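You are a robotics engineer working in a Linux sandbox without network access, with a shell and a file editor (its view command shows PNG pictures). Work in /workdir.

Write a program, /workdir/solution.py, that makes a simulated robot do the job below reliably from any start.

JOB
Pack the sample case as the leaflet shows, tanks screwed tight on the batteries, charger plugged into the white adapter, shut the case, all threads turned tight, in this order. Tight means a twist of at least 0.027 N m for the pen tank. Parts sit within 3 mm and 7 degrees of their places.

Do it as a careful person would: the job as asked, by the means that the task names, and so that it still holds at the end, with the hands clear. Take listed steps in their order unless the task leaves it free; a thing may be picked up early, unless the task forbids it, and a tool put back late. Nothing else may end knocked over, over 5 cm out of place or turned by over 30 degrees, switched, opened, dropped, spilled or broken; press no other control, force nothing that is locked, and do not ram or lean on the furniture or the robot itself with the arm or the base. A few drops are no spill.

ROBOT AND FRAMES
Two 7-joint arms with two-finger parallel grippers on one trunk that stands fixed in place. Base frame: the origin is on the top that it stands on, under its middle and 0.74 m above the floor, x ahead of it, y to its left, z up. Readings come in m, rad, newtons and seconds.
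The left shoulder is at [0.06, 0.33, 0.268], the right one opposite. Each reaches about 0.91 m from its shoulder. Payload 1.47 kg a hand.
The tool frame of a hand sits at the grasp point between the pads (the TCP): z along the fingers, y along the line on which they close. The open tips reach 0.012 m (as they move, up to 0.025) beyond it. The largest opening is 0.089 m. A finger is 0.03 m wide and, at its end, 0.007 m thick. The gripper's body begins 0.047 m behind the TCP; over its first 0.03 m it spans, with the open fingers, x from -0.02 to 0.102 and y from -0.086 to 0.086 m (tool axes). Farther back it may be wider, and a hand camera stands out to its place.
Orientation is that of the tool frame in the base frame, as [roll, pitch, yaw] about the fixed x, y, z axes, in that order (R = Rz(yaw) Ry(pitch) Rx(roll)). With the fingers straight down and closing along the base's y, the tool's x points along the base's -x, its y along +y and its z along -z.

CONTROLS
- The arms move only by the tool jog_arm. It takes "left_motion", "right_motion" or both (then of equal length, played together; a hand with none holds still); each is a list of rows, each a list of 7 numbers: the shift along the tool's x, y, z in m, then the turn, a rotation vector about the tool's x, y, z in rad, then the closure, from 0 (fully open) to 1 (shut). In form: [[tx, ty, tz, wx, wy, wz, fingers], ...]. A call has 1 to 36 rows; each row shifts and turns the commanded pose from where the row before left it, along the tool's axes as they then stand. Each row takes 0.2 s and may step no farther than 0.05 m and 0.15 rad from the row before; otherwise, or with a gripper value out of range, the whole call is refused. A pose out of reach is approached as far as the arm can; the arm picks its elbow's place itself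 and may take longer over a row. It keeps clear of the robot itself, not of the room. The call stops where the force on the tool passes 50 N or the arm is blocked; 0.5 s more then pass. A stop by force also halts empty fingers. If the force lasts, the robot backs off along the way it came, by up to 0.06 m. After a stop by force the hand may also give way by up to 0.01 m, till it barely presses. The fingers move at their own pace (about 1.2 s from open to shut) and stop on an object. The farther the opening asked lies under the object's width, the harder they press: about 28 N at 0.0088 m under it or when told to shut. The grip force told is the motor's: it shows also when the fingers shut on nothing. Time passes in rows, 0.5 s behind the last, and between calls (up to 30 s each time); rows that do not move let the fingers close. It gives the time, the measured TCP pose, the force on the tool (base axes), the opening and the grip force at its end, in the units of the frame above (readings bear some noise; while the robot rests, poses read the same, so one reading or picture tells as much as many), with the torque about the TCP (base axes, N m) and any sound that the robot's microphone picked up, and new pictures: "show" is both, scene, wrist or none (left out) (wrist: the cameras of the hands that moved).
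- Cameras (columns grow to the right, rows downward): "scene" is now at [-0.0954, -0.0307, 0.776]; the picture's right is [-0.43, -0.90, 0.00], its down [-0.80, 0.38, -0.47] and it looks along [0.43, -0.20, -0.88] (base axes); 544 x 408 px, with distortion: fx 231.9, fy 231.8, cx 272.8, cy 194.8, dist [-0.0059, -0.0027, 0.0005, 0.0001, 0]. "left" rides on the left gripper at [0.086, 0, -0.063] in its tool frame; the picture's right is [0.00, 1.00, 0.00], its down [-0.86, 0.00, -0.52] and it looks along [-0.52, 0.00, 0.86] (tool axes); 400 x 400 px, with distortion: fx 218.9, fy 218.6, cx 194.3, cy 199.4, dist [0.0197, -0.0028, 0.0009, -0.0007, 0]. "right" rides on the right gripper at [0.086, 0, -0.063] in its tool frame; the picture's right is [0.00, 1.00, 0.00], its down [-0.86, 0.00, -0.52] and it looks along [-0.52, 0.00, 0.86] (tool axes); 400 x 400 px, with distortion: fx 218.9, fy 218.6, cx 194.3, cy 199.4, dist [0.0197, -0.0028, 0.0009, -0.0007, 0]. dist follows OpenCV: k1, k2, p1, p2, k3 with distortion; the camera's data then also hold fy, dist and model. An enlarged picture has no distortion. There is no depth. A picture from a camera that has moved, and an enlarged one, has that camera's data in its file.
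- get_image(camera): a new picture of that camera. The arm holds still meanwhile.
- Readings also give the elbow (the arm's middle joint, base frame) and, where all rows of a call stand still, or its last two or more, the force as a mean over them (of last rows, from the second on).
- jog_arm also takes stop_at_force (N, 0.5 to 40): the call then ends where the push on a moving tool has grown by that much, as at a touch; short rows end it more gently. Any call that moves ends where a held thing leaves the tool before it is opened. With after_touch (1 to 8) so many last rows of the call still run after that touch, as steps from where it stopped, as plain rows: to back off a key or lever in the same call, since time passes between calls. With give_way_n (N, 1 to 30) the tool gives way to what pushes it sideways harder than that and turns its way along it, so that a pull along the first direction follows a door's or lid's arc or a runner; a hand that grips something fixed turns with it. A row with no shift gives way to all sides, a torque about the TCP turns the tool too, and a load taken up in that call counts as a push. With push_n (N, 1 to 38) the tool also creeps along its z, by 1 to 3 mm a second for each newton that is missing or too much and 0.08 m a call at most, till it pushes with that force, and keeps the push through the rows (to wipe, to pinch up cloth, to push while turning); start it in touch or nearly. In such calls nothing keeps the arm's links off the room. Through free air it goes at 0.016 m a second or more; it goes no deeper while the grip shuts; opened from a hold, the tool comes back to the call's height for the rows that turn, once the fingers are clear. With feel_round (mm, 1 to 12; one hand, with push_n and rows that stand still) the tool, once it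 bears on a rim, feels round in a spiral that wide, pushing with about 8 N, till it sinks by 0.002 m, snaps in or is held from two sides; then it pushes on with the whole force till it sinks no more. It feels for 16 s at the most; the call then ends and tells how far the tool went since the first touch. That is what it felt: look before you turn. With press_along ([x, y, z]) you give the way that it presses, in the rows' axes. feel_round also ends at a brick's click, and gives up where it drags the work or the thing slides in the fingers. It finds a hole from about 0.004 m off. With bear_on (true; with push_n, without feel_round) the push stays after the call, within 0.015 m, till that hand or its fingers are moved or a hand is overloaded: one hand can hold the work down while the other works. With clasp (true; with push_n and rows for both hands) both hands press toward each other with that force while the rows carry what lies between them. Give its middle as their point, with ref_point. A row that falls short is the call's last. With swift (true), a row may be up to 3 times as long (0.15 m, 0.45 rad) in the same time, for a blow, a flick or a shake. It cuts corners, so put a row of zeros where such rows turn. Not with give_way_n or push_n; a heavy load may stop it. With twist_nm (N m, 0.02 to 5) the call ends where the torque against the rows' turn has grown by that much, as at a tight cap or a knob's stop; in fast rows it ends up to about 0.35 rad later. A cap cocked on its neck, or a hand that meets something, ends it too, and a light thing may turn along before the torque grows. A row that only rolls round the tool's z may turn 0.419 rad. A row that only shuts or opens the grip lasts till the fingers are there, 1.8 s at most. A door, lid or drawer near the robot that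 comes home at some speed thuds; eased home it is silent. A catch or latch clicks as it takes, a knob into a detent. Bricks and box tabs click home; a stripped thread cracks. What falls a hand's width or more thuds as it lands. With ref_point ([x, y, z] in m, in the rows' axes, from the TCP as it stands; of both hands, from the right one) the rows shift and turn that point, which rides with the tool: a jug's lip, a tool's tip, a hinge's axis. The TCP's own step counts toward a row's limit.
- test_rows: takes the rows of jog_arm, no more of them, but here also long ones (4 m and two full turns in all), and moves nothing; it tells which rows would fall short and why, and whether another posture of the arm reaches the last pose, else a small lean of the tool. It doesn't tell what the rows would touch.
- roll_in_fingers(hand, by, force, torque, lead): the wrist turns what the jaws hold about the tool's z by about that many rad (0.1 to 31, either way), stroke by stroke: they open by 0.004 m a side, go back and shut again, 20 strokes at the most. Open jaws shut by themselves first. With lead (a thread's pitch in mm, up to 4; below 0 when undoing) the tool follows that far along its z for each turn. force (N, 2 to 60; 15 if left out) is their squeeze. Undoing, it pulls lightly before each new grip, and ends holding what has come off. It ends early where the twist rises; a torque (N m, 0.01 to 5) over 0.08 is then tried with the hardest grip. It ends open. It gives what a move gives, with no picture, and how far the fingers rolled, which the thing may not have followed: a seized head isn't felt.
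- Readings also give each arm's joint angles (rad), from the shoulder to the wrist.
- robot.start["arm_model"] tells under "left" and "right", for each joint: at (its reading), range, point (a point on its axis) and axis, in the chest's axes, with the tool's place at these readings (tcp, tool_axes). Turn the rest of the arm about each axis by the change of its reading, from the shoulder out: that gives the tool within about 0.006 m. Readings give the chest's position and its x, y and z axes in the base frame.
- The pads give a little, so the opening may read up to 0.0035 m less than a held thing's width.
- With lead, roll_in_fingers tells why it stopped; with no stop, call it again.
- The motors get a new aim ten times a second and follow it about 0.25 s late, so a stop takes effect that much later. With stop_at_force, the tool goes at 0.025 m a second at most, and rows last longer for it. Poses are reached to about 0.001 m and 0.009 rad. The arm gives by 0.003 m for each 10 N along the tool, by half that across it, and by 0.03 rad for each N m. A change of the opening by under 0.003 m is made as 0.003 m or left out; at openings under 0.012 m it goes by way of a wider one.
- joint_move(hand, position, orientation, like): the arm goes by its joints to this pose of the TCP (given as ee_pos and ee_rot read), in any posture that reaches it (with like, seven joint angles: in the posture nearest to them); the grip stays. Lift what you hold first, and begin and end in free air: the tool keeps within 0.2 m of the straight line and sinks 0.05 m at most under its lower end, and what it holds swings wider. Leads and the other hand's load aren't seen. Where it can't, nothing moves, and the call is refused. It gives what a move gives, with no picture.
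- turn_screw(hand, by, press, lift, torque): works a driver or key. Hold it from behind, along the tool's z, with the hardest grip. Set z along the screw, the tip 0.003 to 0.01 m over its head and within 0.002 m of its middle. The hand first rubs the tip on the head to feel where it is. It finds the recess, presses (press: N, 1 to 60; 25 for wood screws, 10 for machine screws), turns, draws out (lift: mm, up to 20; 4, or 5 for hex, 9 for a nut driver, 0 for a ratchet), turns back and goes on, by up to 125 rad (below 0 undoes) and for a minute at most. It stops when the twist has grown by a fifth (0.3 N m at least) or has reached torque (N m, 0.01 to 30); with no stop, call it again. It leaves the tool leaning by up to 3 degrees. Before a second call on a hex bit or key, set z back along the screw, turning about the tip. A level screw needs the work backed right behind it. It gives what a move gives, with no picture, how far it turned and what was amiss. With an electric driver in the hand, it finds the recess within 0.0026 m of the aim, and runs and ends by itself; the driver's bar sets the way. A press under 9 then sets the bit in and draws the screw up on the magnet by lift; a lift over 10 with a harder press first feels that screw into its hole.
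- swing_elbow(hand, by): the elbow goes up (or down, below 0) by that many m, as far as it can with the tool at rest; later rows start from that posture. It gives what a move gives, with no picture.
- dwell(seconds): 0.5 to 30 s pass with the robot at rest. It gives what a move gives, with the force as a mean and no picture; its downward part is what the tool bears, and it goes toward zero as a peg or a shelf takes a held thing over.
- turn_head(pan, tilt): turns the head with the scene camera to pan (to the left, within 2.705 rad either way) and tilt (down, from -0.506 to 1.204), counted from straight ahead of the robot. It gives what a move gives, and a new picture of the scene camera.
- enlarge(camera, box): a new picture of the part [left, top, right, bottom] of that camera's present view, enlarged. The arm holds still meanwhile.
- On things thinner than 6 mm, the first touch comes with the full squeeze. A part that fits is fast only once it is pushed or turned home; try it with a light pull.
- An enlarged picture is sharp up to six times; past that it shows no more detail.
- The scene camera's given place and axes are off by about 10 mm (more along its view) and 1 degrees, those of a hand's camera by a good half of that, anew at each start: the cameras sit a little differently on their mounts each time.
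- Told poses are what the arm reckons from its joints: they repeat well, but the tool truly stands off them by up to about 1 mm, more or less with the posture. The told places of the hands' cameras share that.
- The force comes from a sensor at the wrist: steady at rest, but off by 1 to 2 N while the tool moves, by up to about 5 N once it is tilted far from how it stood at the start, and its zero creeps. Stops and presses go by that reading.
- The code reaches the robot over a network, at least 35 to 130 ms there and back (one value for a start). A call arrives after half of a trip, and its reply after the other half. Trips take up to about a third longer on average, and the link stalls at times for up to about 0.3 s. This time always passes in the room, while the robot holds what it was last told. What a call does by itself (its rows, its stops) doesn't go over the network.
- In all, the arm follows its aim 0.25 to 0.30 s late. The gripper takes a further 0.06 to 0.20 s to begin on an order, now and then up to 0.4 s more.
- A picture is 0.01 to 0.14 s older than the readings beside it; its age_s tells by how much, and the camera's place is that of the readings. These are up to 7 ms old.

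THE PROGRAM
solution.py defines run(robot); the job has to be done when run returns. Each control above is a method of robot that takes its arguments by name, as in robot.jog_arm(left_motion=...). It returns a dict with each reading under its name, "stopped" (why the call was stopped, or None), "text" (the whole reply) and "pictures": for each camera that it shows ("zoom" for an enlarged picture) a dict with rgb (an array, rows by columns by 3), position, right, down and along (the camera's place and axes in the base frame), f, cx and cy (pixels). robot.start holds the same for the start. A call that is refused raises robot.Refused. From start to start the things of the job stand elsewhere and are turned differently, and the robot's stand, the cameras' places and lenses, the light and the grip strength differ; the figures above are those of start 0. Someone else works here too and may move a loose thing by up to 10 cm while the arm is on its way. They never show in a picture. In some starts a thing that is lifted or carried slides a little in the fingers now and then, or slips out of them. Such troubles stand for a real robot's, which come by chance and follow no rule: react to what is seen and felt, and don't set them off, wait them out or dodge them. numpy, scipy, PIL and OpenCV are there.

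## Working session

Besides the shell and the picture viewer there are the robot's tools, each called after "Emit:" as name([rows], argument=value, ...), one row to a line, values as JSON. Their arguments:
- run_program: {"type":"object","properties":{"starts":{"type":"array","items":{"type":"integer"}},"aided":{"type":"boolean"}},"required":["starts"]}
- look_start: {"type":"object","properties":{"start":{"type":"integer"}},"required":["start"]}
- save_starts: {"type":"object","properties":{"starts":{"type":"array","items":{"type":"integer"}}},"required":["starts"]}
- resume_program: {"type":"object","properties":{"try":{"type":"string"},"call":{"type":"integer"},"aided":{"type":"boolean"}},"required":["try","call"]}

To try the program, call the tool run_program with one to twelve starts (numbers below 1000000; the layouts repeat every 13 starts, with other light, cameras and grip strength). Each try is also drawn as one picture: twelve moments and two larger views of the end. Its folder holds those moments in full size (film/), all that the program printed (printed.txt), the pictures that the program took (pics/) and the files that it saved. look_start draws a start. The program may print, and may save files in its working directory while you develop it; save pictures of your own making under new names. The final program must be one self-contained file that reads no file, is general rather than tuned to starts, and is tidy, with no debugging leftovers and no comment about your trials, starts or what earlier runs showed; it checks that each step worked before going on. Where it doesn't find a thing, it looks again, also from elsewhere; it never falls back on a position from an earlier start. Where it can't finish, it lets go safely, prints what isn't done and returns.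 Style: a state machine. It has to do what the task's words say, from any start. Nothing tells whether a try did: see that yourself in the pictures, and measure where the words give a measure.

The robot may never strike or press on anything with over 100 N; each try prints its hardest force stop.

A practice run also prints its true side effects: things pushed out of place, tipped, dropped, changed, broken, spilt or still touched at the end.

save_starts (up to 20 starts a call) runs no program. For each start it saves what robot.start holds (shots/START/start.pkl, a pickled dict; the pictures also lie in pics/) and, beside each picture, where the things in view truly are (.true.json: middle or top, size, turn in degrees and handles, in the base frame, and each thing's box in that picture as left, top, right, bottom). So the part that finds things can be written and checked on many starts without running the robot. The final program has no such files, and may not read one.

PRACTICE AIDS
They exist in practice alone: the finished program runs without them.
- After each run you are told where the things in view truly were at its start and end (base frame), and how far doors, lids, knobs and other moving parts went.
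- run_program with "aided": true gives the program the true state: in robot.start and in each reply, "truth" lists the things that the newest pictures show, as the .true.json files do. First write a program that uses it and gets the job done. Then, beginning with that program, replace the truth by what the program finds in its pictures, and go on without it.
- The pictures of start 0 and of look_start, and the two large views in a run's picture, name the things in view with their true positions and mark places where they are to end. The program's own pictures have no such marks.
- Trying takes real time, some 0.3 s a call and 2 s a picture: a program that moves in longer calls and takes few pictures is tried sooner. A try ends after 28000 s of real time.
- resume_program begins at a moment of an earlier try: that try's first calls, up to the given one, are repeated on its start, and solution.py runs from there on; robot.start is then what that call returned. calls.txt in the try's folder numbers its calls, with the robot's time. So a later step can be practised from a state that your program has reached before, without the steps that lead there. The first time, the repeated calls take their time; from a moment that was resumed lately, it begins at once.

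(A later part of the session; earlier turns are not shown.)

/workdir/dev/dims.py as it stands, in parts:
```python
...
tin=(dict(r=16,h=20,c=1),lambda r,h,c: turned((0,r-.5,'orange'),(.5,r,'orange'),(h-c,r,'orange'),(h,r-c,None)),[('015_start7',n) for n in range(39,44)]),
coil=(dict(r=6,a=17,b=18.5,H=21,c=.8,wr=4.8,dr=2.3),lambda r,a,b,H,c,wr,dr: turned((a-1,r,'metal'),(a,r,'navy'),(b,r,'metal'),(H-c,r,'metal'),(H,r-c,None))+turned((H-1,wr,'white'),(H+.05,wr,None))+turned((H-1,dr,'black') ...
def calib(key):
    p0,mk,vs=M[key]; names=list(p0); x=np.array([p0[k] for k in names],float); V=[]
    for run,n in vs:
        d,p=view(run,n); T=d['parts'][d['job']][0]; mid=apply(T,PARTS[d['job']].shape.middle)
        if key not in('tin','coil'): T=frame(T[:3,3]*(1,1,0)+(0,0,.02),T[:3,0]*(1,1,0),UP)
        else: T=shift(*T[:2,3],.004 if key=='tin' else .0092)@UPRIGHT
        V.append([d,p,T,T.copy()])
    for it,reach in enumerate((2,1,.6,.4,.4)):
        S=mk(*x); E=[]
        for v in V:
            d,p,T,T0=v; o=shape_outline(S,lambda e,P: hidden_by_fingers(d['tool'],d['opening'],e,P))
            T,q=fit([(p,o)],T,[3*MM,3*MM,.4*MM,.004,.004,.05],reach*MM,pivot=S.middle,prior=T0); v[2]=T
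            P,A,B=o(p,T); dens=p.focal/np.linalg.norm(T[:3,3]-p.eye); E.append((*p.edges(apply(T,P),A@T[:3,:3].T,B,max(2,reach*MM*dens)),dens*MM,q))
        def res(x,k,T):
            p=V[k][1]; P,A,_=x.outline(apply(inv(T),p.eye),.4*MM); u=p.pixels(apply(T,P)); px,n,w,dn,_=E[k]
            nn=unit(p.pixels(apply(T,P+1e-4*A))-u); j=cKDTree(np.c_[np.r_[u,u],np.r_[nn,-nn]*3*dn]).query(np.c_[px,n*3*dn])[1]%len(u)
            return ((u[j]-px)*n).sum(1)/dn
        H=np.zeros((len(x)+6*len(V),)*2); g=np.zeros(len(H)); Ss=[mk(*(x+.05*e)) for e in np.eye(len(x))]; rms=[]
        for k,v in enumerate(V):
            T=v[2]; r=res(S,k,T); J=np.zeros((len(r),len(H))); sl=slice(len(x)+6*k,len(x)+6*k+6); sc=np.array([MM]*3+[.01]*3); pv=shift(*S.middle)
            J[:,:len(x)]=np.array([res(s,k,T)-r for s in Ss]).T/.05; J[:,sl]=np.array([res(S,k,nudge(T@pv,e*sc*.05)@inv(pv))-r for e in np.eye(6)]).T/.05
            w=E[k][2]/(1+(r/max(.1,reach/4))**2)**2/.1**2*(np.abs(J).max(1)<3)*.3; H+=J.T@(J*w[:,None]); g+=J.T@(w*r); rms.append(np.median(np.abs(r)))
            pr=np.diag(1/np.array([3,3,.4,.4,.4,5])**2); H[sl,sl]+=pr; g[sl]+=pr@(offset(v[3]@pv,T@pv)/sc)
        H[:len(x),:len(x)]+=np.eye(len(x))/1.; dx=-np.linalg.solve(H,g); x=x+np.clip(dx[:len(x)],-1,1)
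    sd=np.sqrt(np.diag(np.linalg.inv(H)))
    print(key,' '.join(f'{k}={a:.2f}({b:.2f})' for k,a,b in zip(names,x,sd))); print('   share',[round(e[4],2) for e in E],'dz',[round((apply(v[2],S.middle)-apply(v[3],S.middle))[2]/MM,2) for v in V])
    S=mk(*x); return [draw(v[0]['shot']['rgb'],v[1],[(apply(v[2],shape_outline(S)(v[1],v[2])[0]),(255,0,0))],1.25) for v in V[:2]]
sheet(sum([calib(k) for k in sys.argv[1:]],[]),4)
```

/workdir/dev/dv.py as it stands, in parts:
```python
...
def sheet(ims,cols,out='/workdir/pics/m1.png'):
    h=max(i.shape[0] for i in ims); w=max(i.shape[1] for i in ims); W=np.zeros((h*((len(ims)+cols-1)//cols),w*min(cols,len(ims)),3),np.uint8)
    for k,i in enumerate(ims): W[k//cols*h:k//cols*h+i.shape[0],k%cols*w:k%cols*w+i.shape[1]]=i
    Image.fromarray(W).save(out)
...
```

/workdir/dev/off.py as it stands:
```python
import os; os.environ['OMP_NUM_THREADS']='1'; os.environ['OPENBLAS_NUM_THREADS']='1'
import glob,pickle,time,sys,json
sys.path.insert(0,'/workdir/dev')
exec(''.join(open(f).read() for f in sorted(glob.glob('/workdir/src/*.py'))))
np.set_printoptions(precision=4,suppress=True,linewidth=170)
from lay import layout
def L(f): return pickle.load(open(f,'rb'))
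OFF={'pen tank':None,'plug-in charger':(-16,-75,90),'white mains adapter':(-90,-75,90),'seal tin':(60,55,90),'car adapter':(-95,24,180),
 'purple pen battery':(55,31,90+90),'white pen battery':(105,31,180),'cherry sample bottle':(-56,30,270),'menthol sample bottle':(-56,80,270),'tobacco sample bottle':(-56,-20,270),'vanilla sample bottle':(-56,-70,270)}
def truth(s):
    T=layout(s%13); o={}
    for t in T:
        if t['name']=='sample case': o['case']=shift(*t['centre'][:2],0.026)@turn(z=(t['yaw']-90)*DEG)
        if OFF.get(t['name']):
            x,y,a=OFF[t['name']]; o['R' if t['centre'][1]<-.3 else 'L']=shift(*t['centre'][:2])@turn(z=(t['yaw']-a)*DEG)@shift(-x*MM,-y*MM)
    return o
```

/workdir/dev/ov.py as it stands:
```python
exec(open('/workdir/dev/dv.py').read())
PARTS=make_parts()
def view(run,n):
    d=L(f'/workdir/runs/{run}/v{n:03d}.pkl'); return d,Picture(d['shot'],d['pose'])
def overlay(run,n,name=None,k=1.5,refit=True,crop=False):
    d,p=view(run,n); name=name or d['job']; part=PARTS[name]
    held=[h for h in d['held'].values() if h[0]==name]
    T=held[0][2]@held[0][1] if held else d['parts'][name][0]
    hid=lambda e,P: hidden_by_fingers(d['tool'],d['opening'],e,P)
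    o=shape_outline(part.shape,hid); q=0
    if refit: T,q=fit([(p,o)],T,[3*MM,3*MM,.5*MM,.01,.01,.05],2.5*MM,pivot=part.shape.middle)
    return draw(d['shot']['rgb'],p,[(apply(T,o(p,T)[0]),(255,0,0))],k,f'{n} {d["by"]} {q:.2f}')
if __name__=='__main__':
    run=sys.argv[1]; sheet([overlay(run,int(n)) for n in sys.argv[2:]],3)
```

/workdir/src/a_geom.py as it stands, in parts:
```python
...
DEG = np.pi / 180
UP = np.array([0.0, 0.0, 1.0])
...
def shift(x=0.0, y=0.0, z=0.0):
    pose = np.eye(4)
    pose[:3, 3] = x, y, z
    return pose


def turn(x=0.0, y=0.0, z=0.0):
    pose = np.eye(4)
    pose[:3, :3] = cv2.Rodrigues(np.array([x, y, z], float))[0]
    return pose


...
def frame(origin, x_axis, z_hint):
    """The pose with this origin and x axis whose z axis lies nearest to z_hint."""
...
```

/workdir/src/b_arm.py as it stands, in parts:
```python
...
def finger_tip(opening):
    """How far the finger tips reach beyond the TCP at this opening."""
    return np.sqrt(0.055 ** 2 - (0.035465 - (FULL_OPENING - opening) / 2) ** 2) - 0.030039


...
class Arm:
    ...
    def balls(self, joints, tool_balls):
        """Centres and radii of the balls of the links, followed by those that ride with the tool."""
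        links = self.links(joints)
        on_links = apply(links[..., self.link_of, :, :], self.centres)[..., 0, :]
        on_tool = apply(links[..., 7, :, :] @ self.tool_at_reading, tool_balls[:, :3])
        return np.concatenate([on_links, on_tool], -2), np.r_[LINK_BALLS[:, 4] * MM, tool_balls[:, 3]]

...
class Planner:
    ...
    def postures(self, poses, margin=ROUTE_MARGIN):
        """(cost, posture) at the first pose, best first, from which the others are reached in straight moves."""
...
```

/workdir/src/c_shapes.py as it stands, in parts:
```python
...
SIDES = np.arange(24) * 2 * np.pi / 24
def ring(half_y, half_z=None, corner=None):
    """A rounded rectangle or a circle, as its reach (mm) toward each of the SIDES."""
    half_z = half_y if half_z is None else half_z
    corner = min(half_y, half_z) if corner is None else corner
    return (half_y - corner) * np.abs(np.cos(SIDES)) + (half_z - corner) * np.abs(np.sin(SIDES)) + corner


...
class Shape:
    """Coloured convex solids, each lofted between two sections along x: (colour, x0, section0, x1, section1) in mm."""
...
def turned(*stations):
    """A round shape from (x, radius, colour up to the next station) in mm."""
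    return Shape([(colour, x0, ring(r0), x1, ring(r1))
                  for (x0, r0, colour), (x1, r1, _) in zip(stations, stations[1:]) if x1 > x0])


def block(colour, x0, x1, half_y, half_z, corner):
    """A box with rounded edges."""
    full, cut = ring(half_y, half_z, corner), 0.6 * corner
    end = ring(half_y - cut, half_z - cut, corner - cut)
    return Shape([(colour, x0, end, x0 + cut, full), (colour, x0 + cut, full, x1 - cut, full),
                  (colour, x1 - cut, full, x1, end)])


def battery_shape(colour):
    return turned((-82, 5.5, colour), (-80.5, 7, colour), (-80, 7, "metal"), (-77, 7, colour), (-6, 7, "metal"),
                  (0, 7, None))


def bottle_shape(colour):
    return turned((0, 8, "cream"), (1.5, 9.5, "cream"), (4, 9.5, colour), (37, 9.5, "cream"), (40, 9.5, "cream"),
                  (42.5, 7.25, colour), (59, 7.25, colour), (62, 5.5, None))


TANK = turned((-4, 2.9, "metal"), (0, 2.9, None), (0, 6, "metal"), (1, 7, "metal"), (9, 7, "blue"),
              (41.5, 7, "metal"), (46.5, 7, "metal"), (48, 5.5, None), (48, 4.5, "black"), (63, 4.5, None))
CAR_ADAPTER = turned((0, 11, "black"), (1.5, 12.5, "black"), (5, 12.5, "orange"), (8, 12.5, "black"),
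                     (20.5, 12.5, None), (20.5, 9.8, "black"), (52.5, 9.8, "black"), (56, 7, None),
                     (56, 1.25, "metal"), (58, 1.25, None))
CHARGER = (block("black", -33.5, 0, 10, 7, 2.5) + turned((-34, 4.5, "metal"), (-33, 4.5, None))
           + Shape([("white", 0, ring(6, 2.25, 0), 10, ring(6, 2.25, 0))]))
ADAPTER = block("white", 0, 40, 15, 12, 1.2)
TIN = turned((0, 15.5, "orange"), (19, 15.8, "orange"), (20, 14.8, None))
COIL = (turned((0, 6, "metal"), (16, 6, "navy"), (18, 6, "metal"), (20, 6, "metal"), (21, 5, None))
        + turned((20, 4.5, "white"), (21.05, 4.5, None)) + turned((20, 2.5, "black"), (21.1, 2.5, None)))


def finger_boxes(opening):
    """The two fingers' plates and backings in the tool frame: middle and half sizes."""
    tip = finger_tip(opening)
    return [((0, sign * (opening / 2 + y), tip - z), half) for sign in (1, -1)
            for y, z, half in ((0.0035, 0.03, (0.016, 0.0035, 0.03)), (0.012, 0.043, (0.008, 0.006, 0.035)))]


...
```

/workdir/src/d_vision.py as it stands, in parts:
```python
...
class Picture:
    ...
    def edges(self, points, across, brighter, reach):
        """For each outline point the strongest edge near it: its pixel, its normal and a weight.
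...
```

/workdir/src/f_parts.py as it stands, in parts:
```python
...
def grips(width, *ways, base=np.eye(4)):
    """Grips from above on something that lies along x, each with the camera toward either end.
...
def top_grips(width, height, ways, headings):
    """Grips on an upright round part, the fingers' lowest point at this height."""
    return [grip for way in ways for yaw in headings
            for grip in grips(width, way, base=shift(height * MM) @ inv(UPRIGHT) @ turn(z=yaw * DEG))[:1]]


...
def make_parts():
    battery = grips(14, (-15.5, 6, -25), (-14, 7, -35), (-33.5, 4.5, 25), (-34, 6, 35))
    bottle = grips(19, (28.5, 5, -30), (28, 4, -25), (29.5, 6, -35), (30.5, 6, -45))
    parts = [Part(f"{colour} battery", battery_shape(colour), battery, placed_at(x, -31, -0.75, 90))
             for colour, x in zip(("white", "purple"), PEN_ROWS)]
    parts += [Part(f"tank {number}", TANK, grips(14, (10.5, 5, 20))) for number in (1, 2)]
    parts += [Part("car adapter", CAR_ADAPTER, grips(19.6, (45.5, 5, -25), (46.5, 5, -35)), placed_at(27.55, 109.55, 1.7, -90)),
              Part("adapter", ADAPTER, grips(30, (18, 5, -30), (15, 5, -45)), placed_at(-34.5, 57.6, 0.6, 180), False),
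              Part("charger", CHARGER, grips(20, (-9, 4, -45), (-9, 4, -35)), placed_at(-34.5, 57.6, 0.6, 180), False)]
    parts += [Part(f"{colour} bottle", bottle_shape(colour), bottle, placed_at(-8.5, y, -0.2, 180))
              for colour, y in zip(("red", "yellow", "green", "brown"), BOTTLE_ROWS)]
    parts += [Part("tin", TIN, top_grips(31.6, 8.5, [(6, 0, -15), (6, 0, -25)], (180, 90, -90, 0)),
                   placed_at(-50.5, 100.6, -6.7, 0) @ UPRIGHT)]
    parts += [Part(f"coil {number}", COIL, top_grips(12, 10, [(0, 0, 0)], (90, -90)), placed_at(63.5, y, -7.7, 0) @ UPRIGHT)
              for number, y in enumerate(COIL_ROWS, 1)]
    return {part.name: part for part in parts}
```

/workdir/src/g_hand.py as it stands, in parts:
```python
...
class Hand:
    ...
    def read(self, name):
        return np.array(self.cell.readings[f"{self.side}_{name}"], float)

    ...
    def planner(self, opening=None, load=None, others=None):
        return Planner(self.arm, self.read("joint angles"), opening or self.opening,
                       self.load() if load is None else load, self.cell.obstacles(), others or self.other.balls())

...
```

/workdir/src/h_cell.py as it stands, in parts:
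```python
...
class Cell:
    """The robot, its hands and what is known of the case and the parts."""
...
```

View /workdir/pics/m1.png

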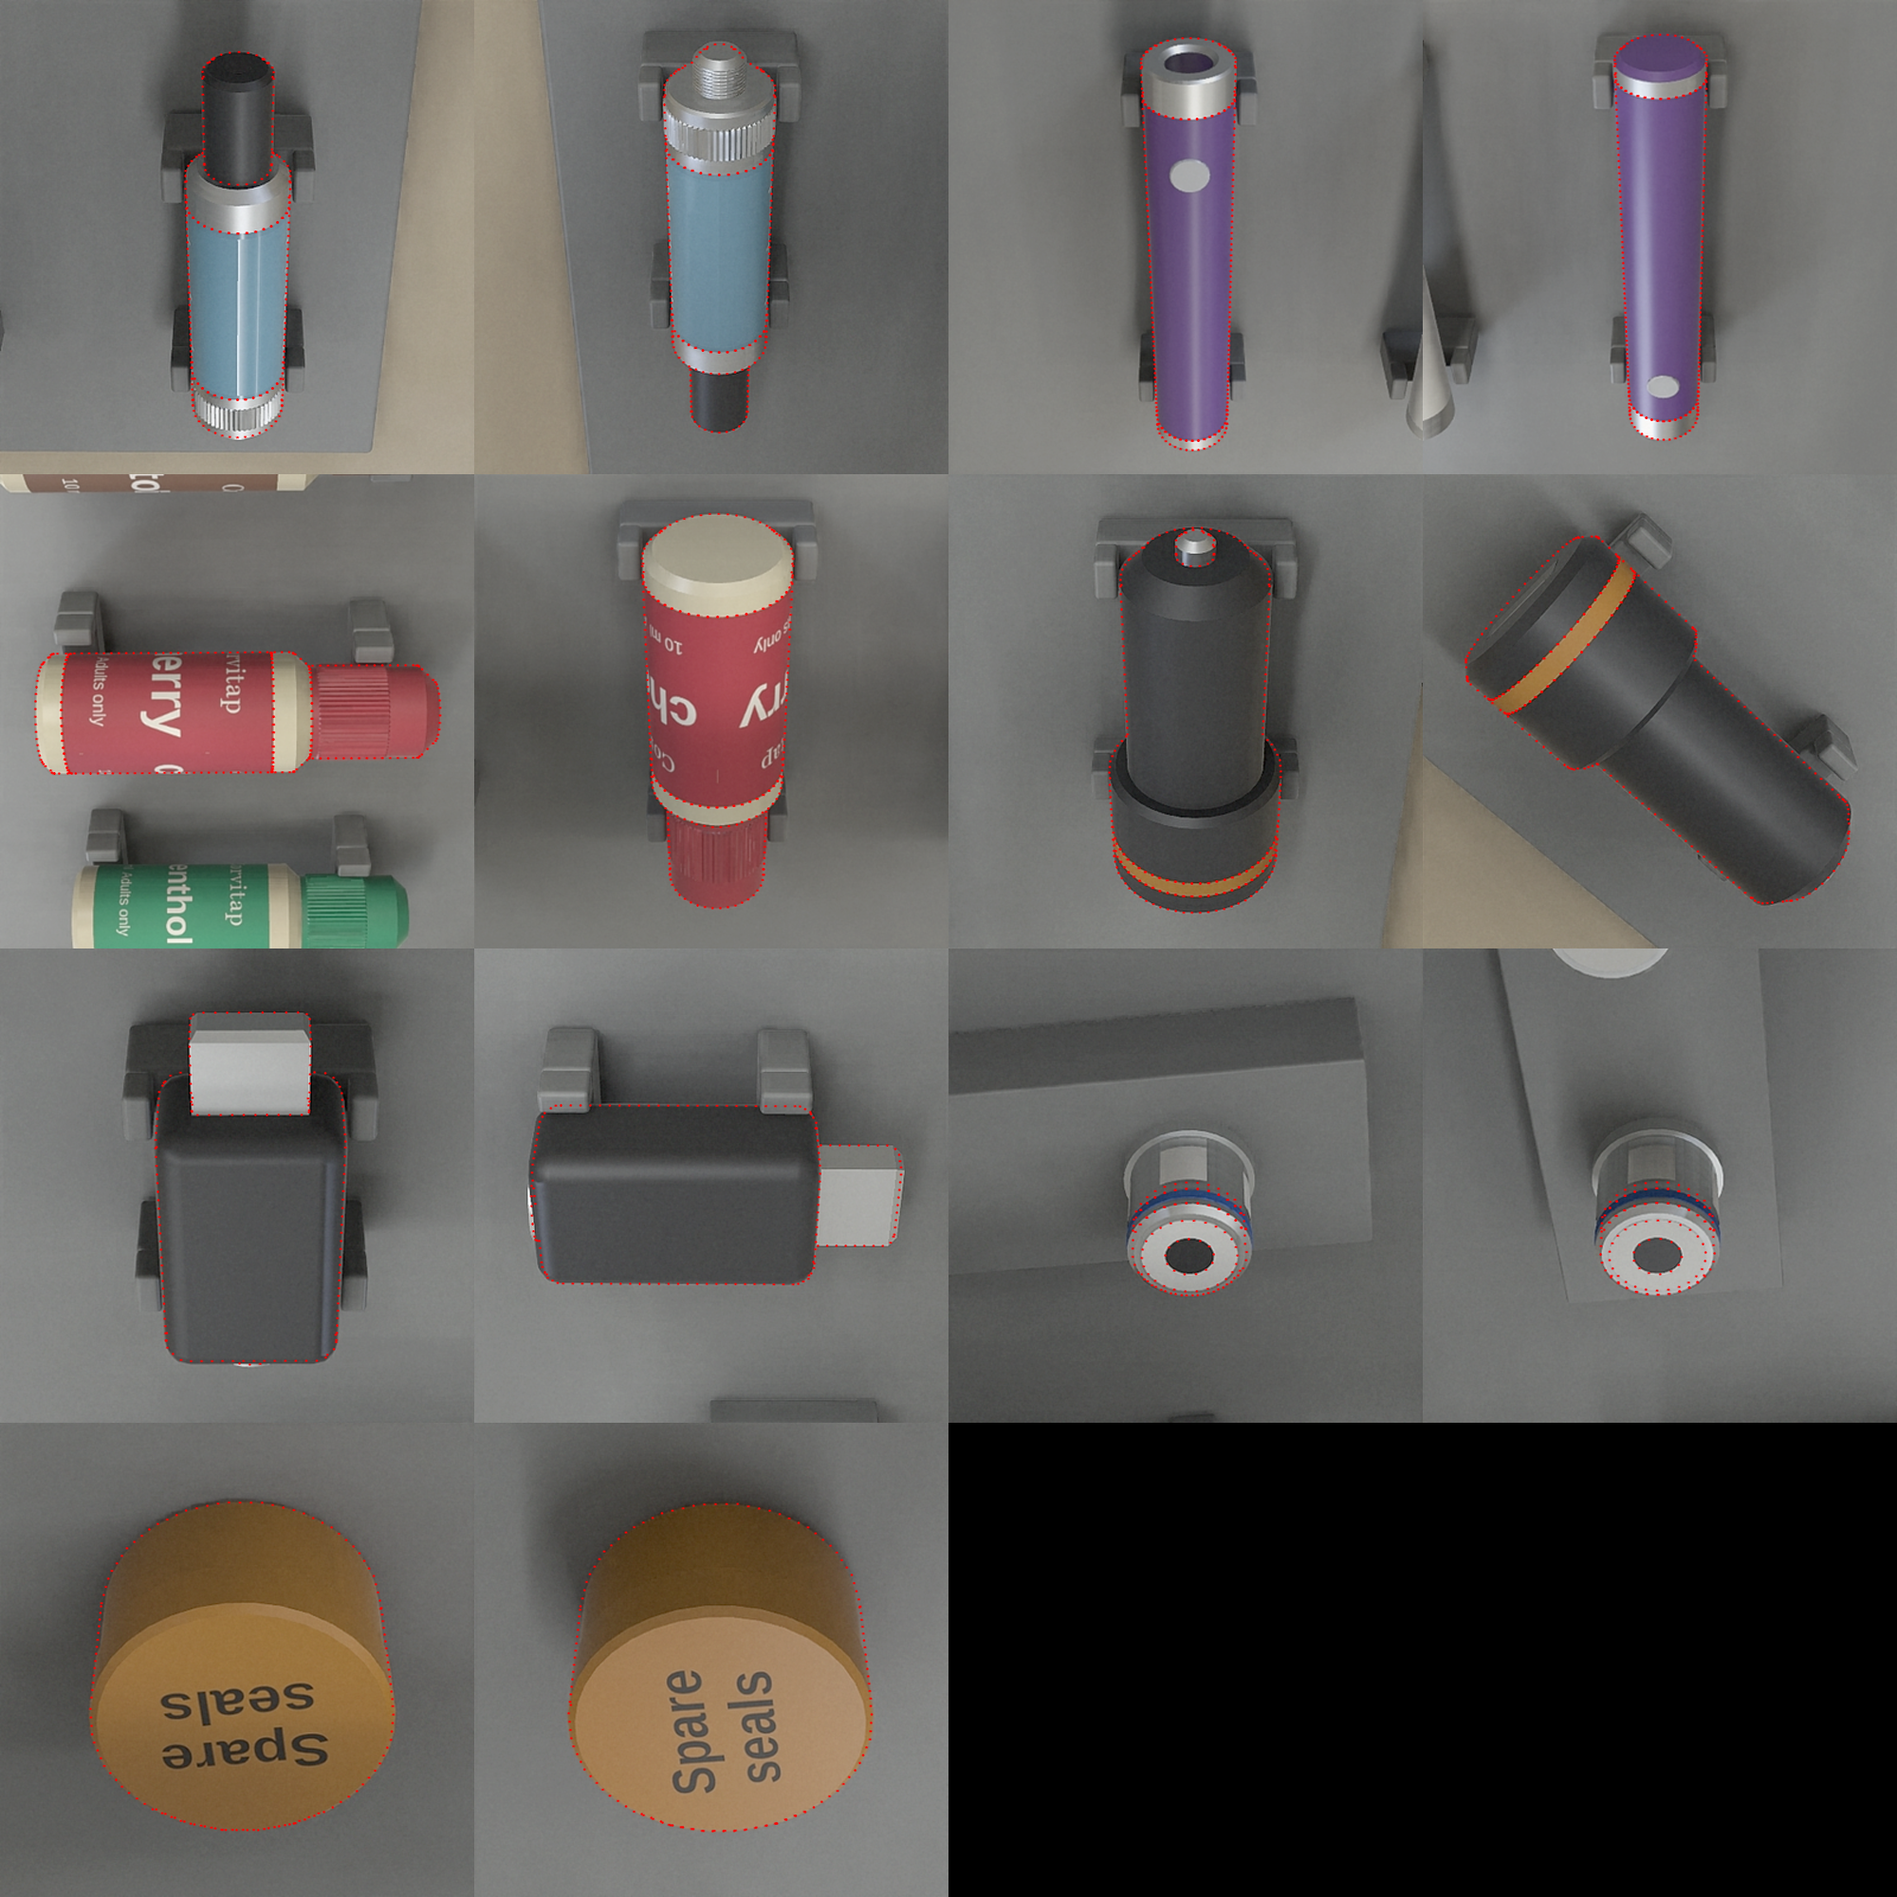

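```bash
cd /workdir && python3 - <<'E'
exec(open('/workdir/dev/ov.py').read().split("if __name__")[0])
sheet([overlay('014_start3',n,k=1.25,refit=False) for n in(35,36,37,38,29,30)],3)
E
```

```text
(no output)
```

View /workdir/pics/m1.png

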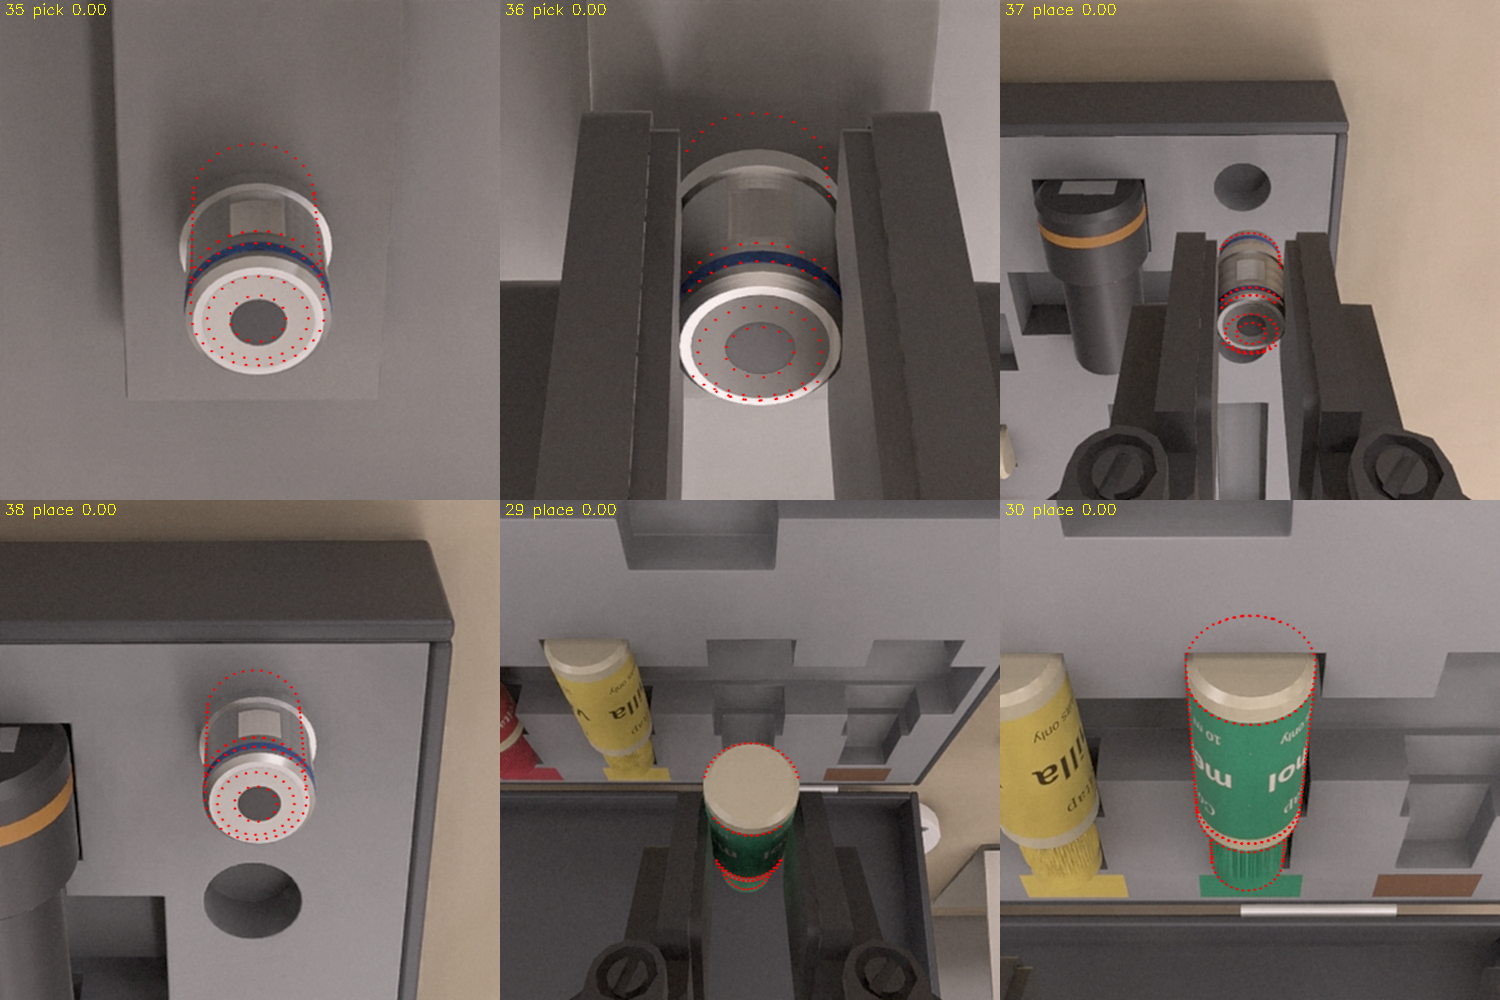

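```bash
cd /workdir && python3 - <<'E'
p='src/c_shapes.py'; s=open(p).read()
a=s.index('def block('); b=s.index('def finger_boxes')
s=s[:a]+'''def block(colour, x0, x1, half_y, half_z, corner):
    """A box with rounded edges."""
    steps = [(corner * (1 - np.cos(angle)), corner * (1 - np.sin(angle))) for angle in (12 * DEG, 45 * DEG, 78 * DEG)]
    stations = [(x0 + x, cut) for x, cut in steps] + [(x1 - x, cut) for x, cut in steps[::-1]]
    stations = [(x, ring(half_y - cut, half_z - cut, corner - cut)) for x, cut in stations]
    return Shape([(colour, *first, *last) for first, last in zip(stations, stations[1:])])


def battery_shape(colour):
    return turned((-82.1, 6, colour), (-81.1, 7, "metal"), (-78.2, 7, colour), (-6.05, 7, "metal"), (-0.5, 7, "metal"),
                  (0, 6.5, None))


def bottle_shape(colour):
    return turned((0, 8.05, "cream"), (1.45, 9.5, "cream"), (4.15, 9.5, colour), (36.15, 9.5, "cream"),
                  (39.6, 9.5, "cream"), (42.1, 7.3, colour), (59.5, 7.3, colour), (62.1, 4.9, None))


TANK = turned((-4.65, 2, "metal"), (-3.75, 2.9, "metal"), (0, 2.9, None), (0, 6.3, "metal"), (0.75, 7.05, "metal"),
              (9.1, 7.05, "blue"), (41.1, 7.05, "metal"), (45.6, 7.05, "metal"), (47.15, 5.5, None),
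              (47.15, 4.5, "black"), (61.5, 4.5, "black"), (62.15, 3.85, None))
CAR_ADAPTER = turned((0, 10.8, "black"), (1.65, 12.45, "black"), (5.25, 12.45, "orange"), (8, 12.45, "black"),
                     (19.1, 12.45, "black"), (20.1, 11.45, None), (20.1, 9.5, "black"), (52.2, 9.5, "black"),
                     (55.3, 6.8, None), (55.3, 2.4, "metal"), (57.5, 2.4, "metal"), (58, 1.9, None))
CHARGER = (block("black", -33.65, 0, 9.9, 6.9, 2.5) + turned((-34.05, 5.55, "metal"), (-33, 5.55, None))
           + turned((-34.1, 3.35, "black"), (-33, 3.35, None))
           + Shape([("white", -0.1, ring(6.05, 2.3, 0), 9.1, ring(6.05, 2.3, 0)),
                    ("white", 9.1, ring(6.05, 2.3, 0), 9.9, ring(5.45, 1.7, 0))]))
ADAPTER = block("white", 0, 40, 15, 12, 1.2)
TIN = turned((0, 15.5, "orange"), (0.5, 16, "orange"), (18.8, 16, "orange"), (19.85, 14.9, None))
COIL = (turned((0, 5, "metal"), (1, 6, "metal"), (2.5, 6, "navy"), (4, 6, "metal"), (8, 6, None), (8, 6.7, "metal"),
               (9, 6.7, None), (9, 6, "metal"), (17.5, 6, "navy"), (19, 6, "metal"), (21.2, 6, "metal"), (22, 5.2, None))
        + turned((21, 2.5, "black"), (22.05, 2.5, None)))


'''+s[b:]
open(p,'w').write(s)
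p='dev/dims.py'; s=open(p).read()
a=s.index('coil=(dict'); b=s.index('def calib')
s=s[:a]+'''coil=(dict(r=6,a=17.5,b=19,c=.8,dr=2.4,f0=8,f1=9,fr=6.7,wr=5,ww=.3),lambda r,a,b,c,dr,f0,f1,fr,wr,ww: turned((f0,fr,'metal'),(f1,fr,None),(f1,r,'metal'),(a,r,'navy'),(b,r,'metal'),(22-c,r,'metal'),(22,r-c,None))+turned((21,dr,'black'),(22.05,dr,None)),[('015_start7',n) for n in range(35,39)]+[('014_start3',n) for n in(35,39,43)]))
'''+s[b:].replace('.0092','.009').replace("1.25) for v in V[:2]]","1.5) for v in V[:6]]").replace('[]),4)','[]),3)')
open(p,'w').write(s)
E
python3 dev/dims.py coil
```

```text
coil r=6.32(0.01) a=18.62(0.05) b=20.92(0.04) c=0.75(0.04) dr=2.52(0.02) f0=9.00(1.00) f1=8.97(1.00) fr=6.86(1.00) wr=5.00(1.00) ww=0.30(1.00)
   share [np.float64(0.83), np.float64(0.8), np.float64(0.81), np.float64(0.8), np.float64(0.81), np.float64(0.79), np.float64(0.83)] dz [np.float64(0.43), np.float64(0.47), np.float64(0.42), np.float64(0.28), np.float64(0.18), np.float64(0.25), np.float64(0.2)]
```

View /workdir/pics/m1.png

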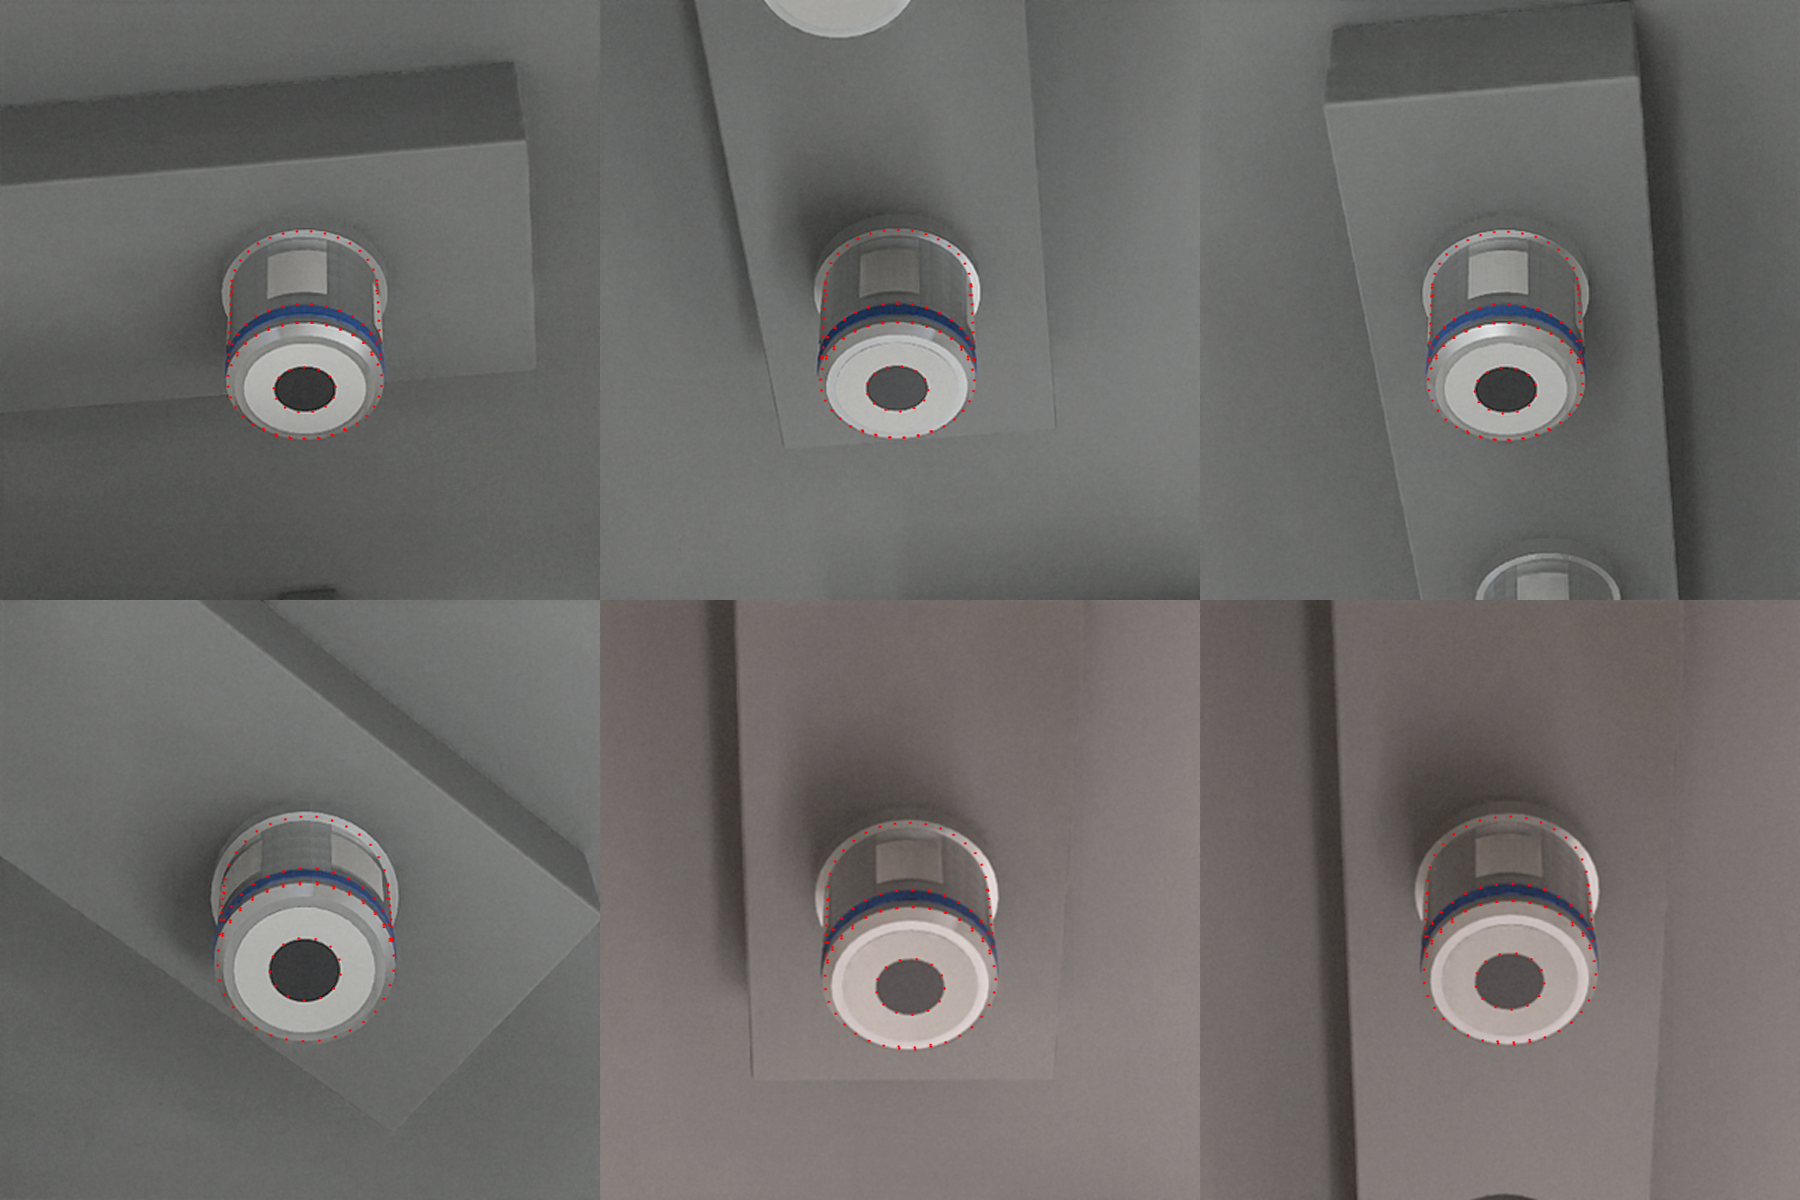

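```bash
cd /workdir && python3 - <<'E'
p='dev/dims.py'; s=open(p).read()
a=s.index('coil=(dict'); b=s.index('def calib')
s=s[:a]+'''coil=(dict(r=6.3,a=18.9,b=20.3,c=.8,dr=2.5,f1=9,fr=7.25,nr=6.5),lambda r,a,b,c,dr,f1,fr,nr: turned((f1-.1,fr,'metal'),(f1,fr,None),(f1,r,'metal'),(a,r,None),(a,nr,'navy'),(b,nr,None),(b,r,'metal'),(22-c,r,'metal'),(22,r-c,None))+turned((21,dr,'black'),(22.05,dr,None)),[('015_start7',n) for n in range(35,39)]+[('014_start3',n) for n in(35,39,43)]))
'''+s[b:].replace('(2,1,.6,.4,.4)','(1,.5,.3,.3,.3)').replace("1.5) for v in V[:6]]","1.5) for v in V[2:5]]")
open(p,'w').write(s)
E
python3 dev/dims.py coil
```

```text
coil r=6.47(0.01) a=19.09(0.07) b=20.77(0.61) c=0.92(0.05) dr=2.54(0.02) f1=9.83(0.05) fr=7.21(0.01) nr=6.67(0.02)
   share [np.float64(0.93), np.float64(0.92), np.float64(0.93), np.float64(0.87), np.float64(0.92), np.float64(0.91), np.float64(0.93)] dz [np.float64(-0.16), np.float64(-0.15), np.float64(-0.09), np.float64(0.13), np.float64(-0.49), np.float64(-0.45), np.float64(-0.61)]
```

View /workdir/pics/m1.png

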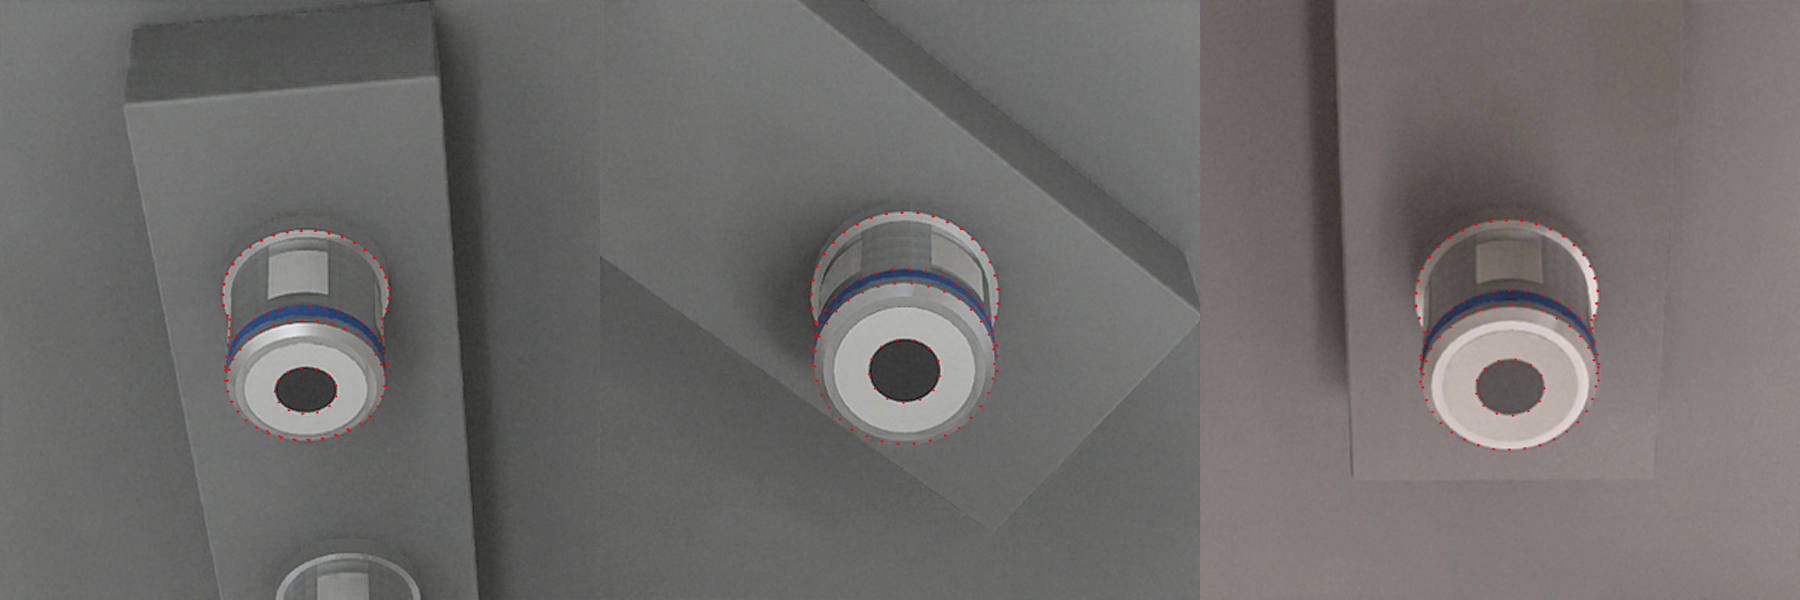

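```bash
cd /workdir && python3 - <<'E'
p='src/c_shapes.py'; s=open(p).read()
a=s.index('COIL = '); b=s.index('def finger_boxes')
s=s[:a]+'''COIL = (turned((0, 6, "outside"), (8, 6, None), (9.7, 7.2, "metal"), (9.8, 7.2, None), (9.8, 6.47, "metal"),
               (19.1, 6.47, None), (19.1, 6.65, "navy"), (20.6, 6.65, None), (20.6, 6.47, "metal"), (21.1, 6.47, "metal"),
               (22, 5.55, None)) + turned((21, 2.53, "black"), (22.05, 2.53, None)))


'''+s[b:]
open(p,'w').write(s)
E
cat dev/t3.py; python3 -c "
exec(open('/workdir/dev/off.py').read())
st=L('shots/0/start.pkl'); print(st['arm_model']['left']['range'])"
```

```text
import numpy as np
def outline(s,d,lean):
    # lean>0: top toward +x of part ; s = axial place of the lowest corner's centre (lean!=0), d = lowest point below axis
    a=np.radians(lean); P=[]
    for sg in(-1,1):
        t=np.linspace(0,np.pi/2,10); P+=list(zip(sg*(12+4*np.sin(t)),4-4*np.cos(t)))+[(sg*16,h) for h in np.arange(4,30,1.)]
    P+=[(x,0) for x in np.arange(-12,12,1.)]
    R=np.array([[np.cos(a),np.sin(a)],[-np.sin(a),np.cos(a)]]); P=np.array(P)@R.T
    o=np.array([s,-d-P[:,1].min()]); 
    xs=np.arange(-90,90,.25); Q=(np.c_[xs,0*xs]-o)@R
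    pad=(np.abs(Q[:,0])<14.5)&(Q[:,1]>1.6)
    dep=-(np.array([[14.5,1.6],[-14.5,1.6]])@R.T+o)[:,1].min()
    return P+o,xs[pad],dep
def dist(P,r):
    b=np.c_[np.maximum(r[0]-P[:,0],P[:,0]-r[1]),np.maximum(r[2]-P[:,1],P[:,1]-r[3])]
    return (np.linalg.norm(np.maximum(b,0),axis=1)+np.minimum(b.max(1),0)).min()
parts=dict(
 battery=dict(posts=[(-14,-8.5),(-76,-70)],body=(-78,0),slot=(-35.5,-7.5),foam=.75,other=[]),
 bottle=dict(posts=[(4,9.5),(49,54.5)],body=(2,40),slot=(9,31),foam=.2,other=[]),
 carbody=dict(posts=[(7,12.5),(45,50.5)],body=(21,52),slot=(27,49),foam=-1.7,other=[(0,20.5,-8,8)]),
 carhead=dict(posts=[(7,12.5),(45,50.5)],body=(2,20),slot=(27,49),foam=-1.7,other=[]),
 charger=dict(posts=[(-7,-1.5),(-31.5,-26.5)],body=(-31.5,-2),slot=(0,0),foam=-.6,other=[]),
 tank=dict(posts=[(2.5,8),(39.5,45)],body=(1,46),slot=(-99,99),foam=-20,other=[]),
)
for n,p in parts.items():
  print(n)
  for lean in(-45,-35,-25,-20,-15,0,15,20,25,35,45):
    out=[]
    for rel in(0,2,4,6):
        best=None
        for d in (4,5,6,7,8):
          for s in np.arange(p['body'][0]-16,p['body'][1]+16,.5):
            P,x,dep=outline(s,d,lean); x=x[(x>p['body'][0])&(x<p['body'][1])]
            if len(x)<2 or dep<3: continue
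            obs=[(a,b,-20,-2) for a,b in p['posts']]+p['other']
            m=min(dist(P,r) for r in obs)
            f=p['foam']-rel; m2=min(dist(P,r) for r in[(-200,p['slot'][0],-30,f),(p['slot'][1],200,-30,f)])
            sc=min(m,m2+.5,2)+.02*np.ptp(x)+.1*min(dep,5)
            if best is None or sc>best[0]: best=(sc,s,d,m,m2,x[0],x[-1],dep)
        out.append('r%d s%.1f d%d m%.1f/%.1f c%.0f..%.0f'%(rel,*best[1:7]) if best and min(best[3],best[4]+.5)>.9 else '-')
        if best and min(best[3],best[4]+.5)>1.8: break
    if set(out)!={'-'}: print('  ',lean,' | '.join(out))
[[-3.05433, 3.05433], [-2.02458, 2.05949], [-3.05433, 3.05433], [-0.05236, 3.15905], [-3.05433, 3.05433], [-1.65806, 3.10669], [-3.05433, 3.05433]]
```

```bash
cd /workdir && python3 - <<'E'
p='src/f_parts.py'; s=open(p).read()
s=s.replace('grips(14, (10.5, 5, 20))','grips(14, (27.5, 6, -25), (27, 6, -35), (10.5, 5, 20))')
s=s.replace('top_grips(12, 10, [(0, 0, 0)], (90, -90))','top_grips(13, 11, [(0, 0, 0)], (90, -90))')
open(p,'w').write(s)
E
cat > dev/t10.py <<'E'
exec(open('/workdir/dev/dv.py').read())
class Rb:
    Refused=Exception
def end_grip(roll): return shift(0.0487+finger_tip(0.009))@turn(x=roll)@frame((0,0,0),UP,(-1,0,0))
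far=(np.array([[9.,9,9]]),np.zeros(1))
sweep=np.array([(0.093*np.cos(a),0.093*np.sin(a),-0.075,0.021) for a in SIDES[::3]])
cells=[]
for s in(0,2,7):
    Rb.start=L(f'shots/{s}/start.pkl'); c=Cell(Rb); c.case=truth(s)['case']; cells.append(c)
for x,y,z in((.34,0,.08),(.38,0,.08),(.38,-.1,.1),(.36,.06,.08)):
  for hd in(60,90,120):
    for tilt in(20,35,50):
      o=''
      for gi in(0,2):
       for c in cells:
        M=shift(x,y,z)@turn(z=hd*DEG)@turn(y=-tilt*DEG); R,Lh=c.hands['right'],c.hands['left']; g=c.parts['white battery'].grips[gi]
        r=R.planner(.014,others=far).postures([M@g.pose],.008)
        if not r: o+='  R--     '; continue
        best=9
        for r0 in(np.pi/2,-np.pi/2):
            T=M@end_grip(r0); l=Lh.planner(.017,sweep,R.balls(r[0][1],.014)).postures([T@shift(z=-.03),T,T@turn(z=1.5),T@turn(z=3)],.008)
            if l and l[0][0]<best: best=l[0][0]; br=r0
        o+=' %.1f/%.1f%s '%(r[0][0],best,'+' if br>0 else '-')
       o+='|'
      print(x,y,z,str(hd).rjust(3),tilt,o)
E
time python3 dev/t10.py
```

```text
Traceback (most recent call last):
  File "/workdir/dev/t10.py", line 23, in <module>
    o+=' %.1f/%.1f%s '%(r[0][0],best,'+' if br>0 else '-')
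                                            ^^
NameError: name 'br' is not defined. Did you mean: 'r'?

real	0m0.835s
user	0m0.636s
sys	0m0.108s
```

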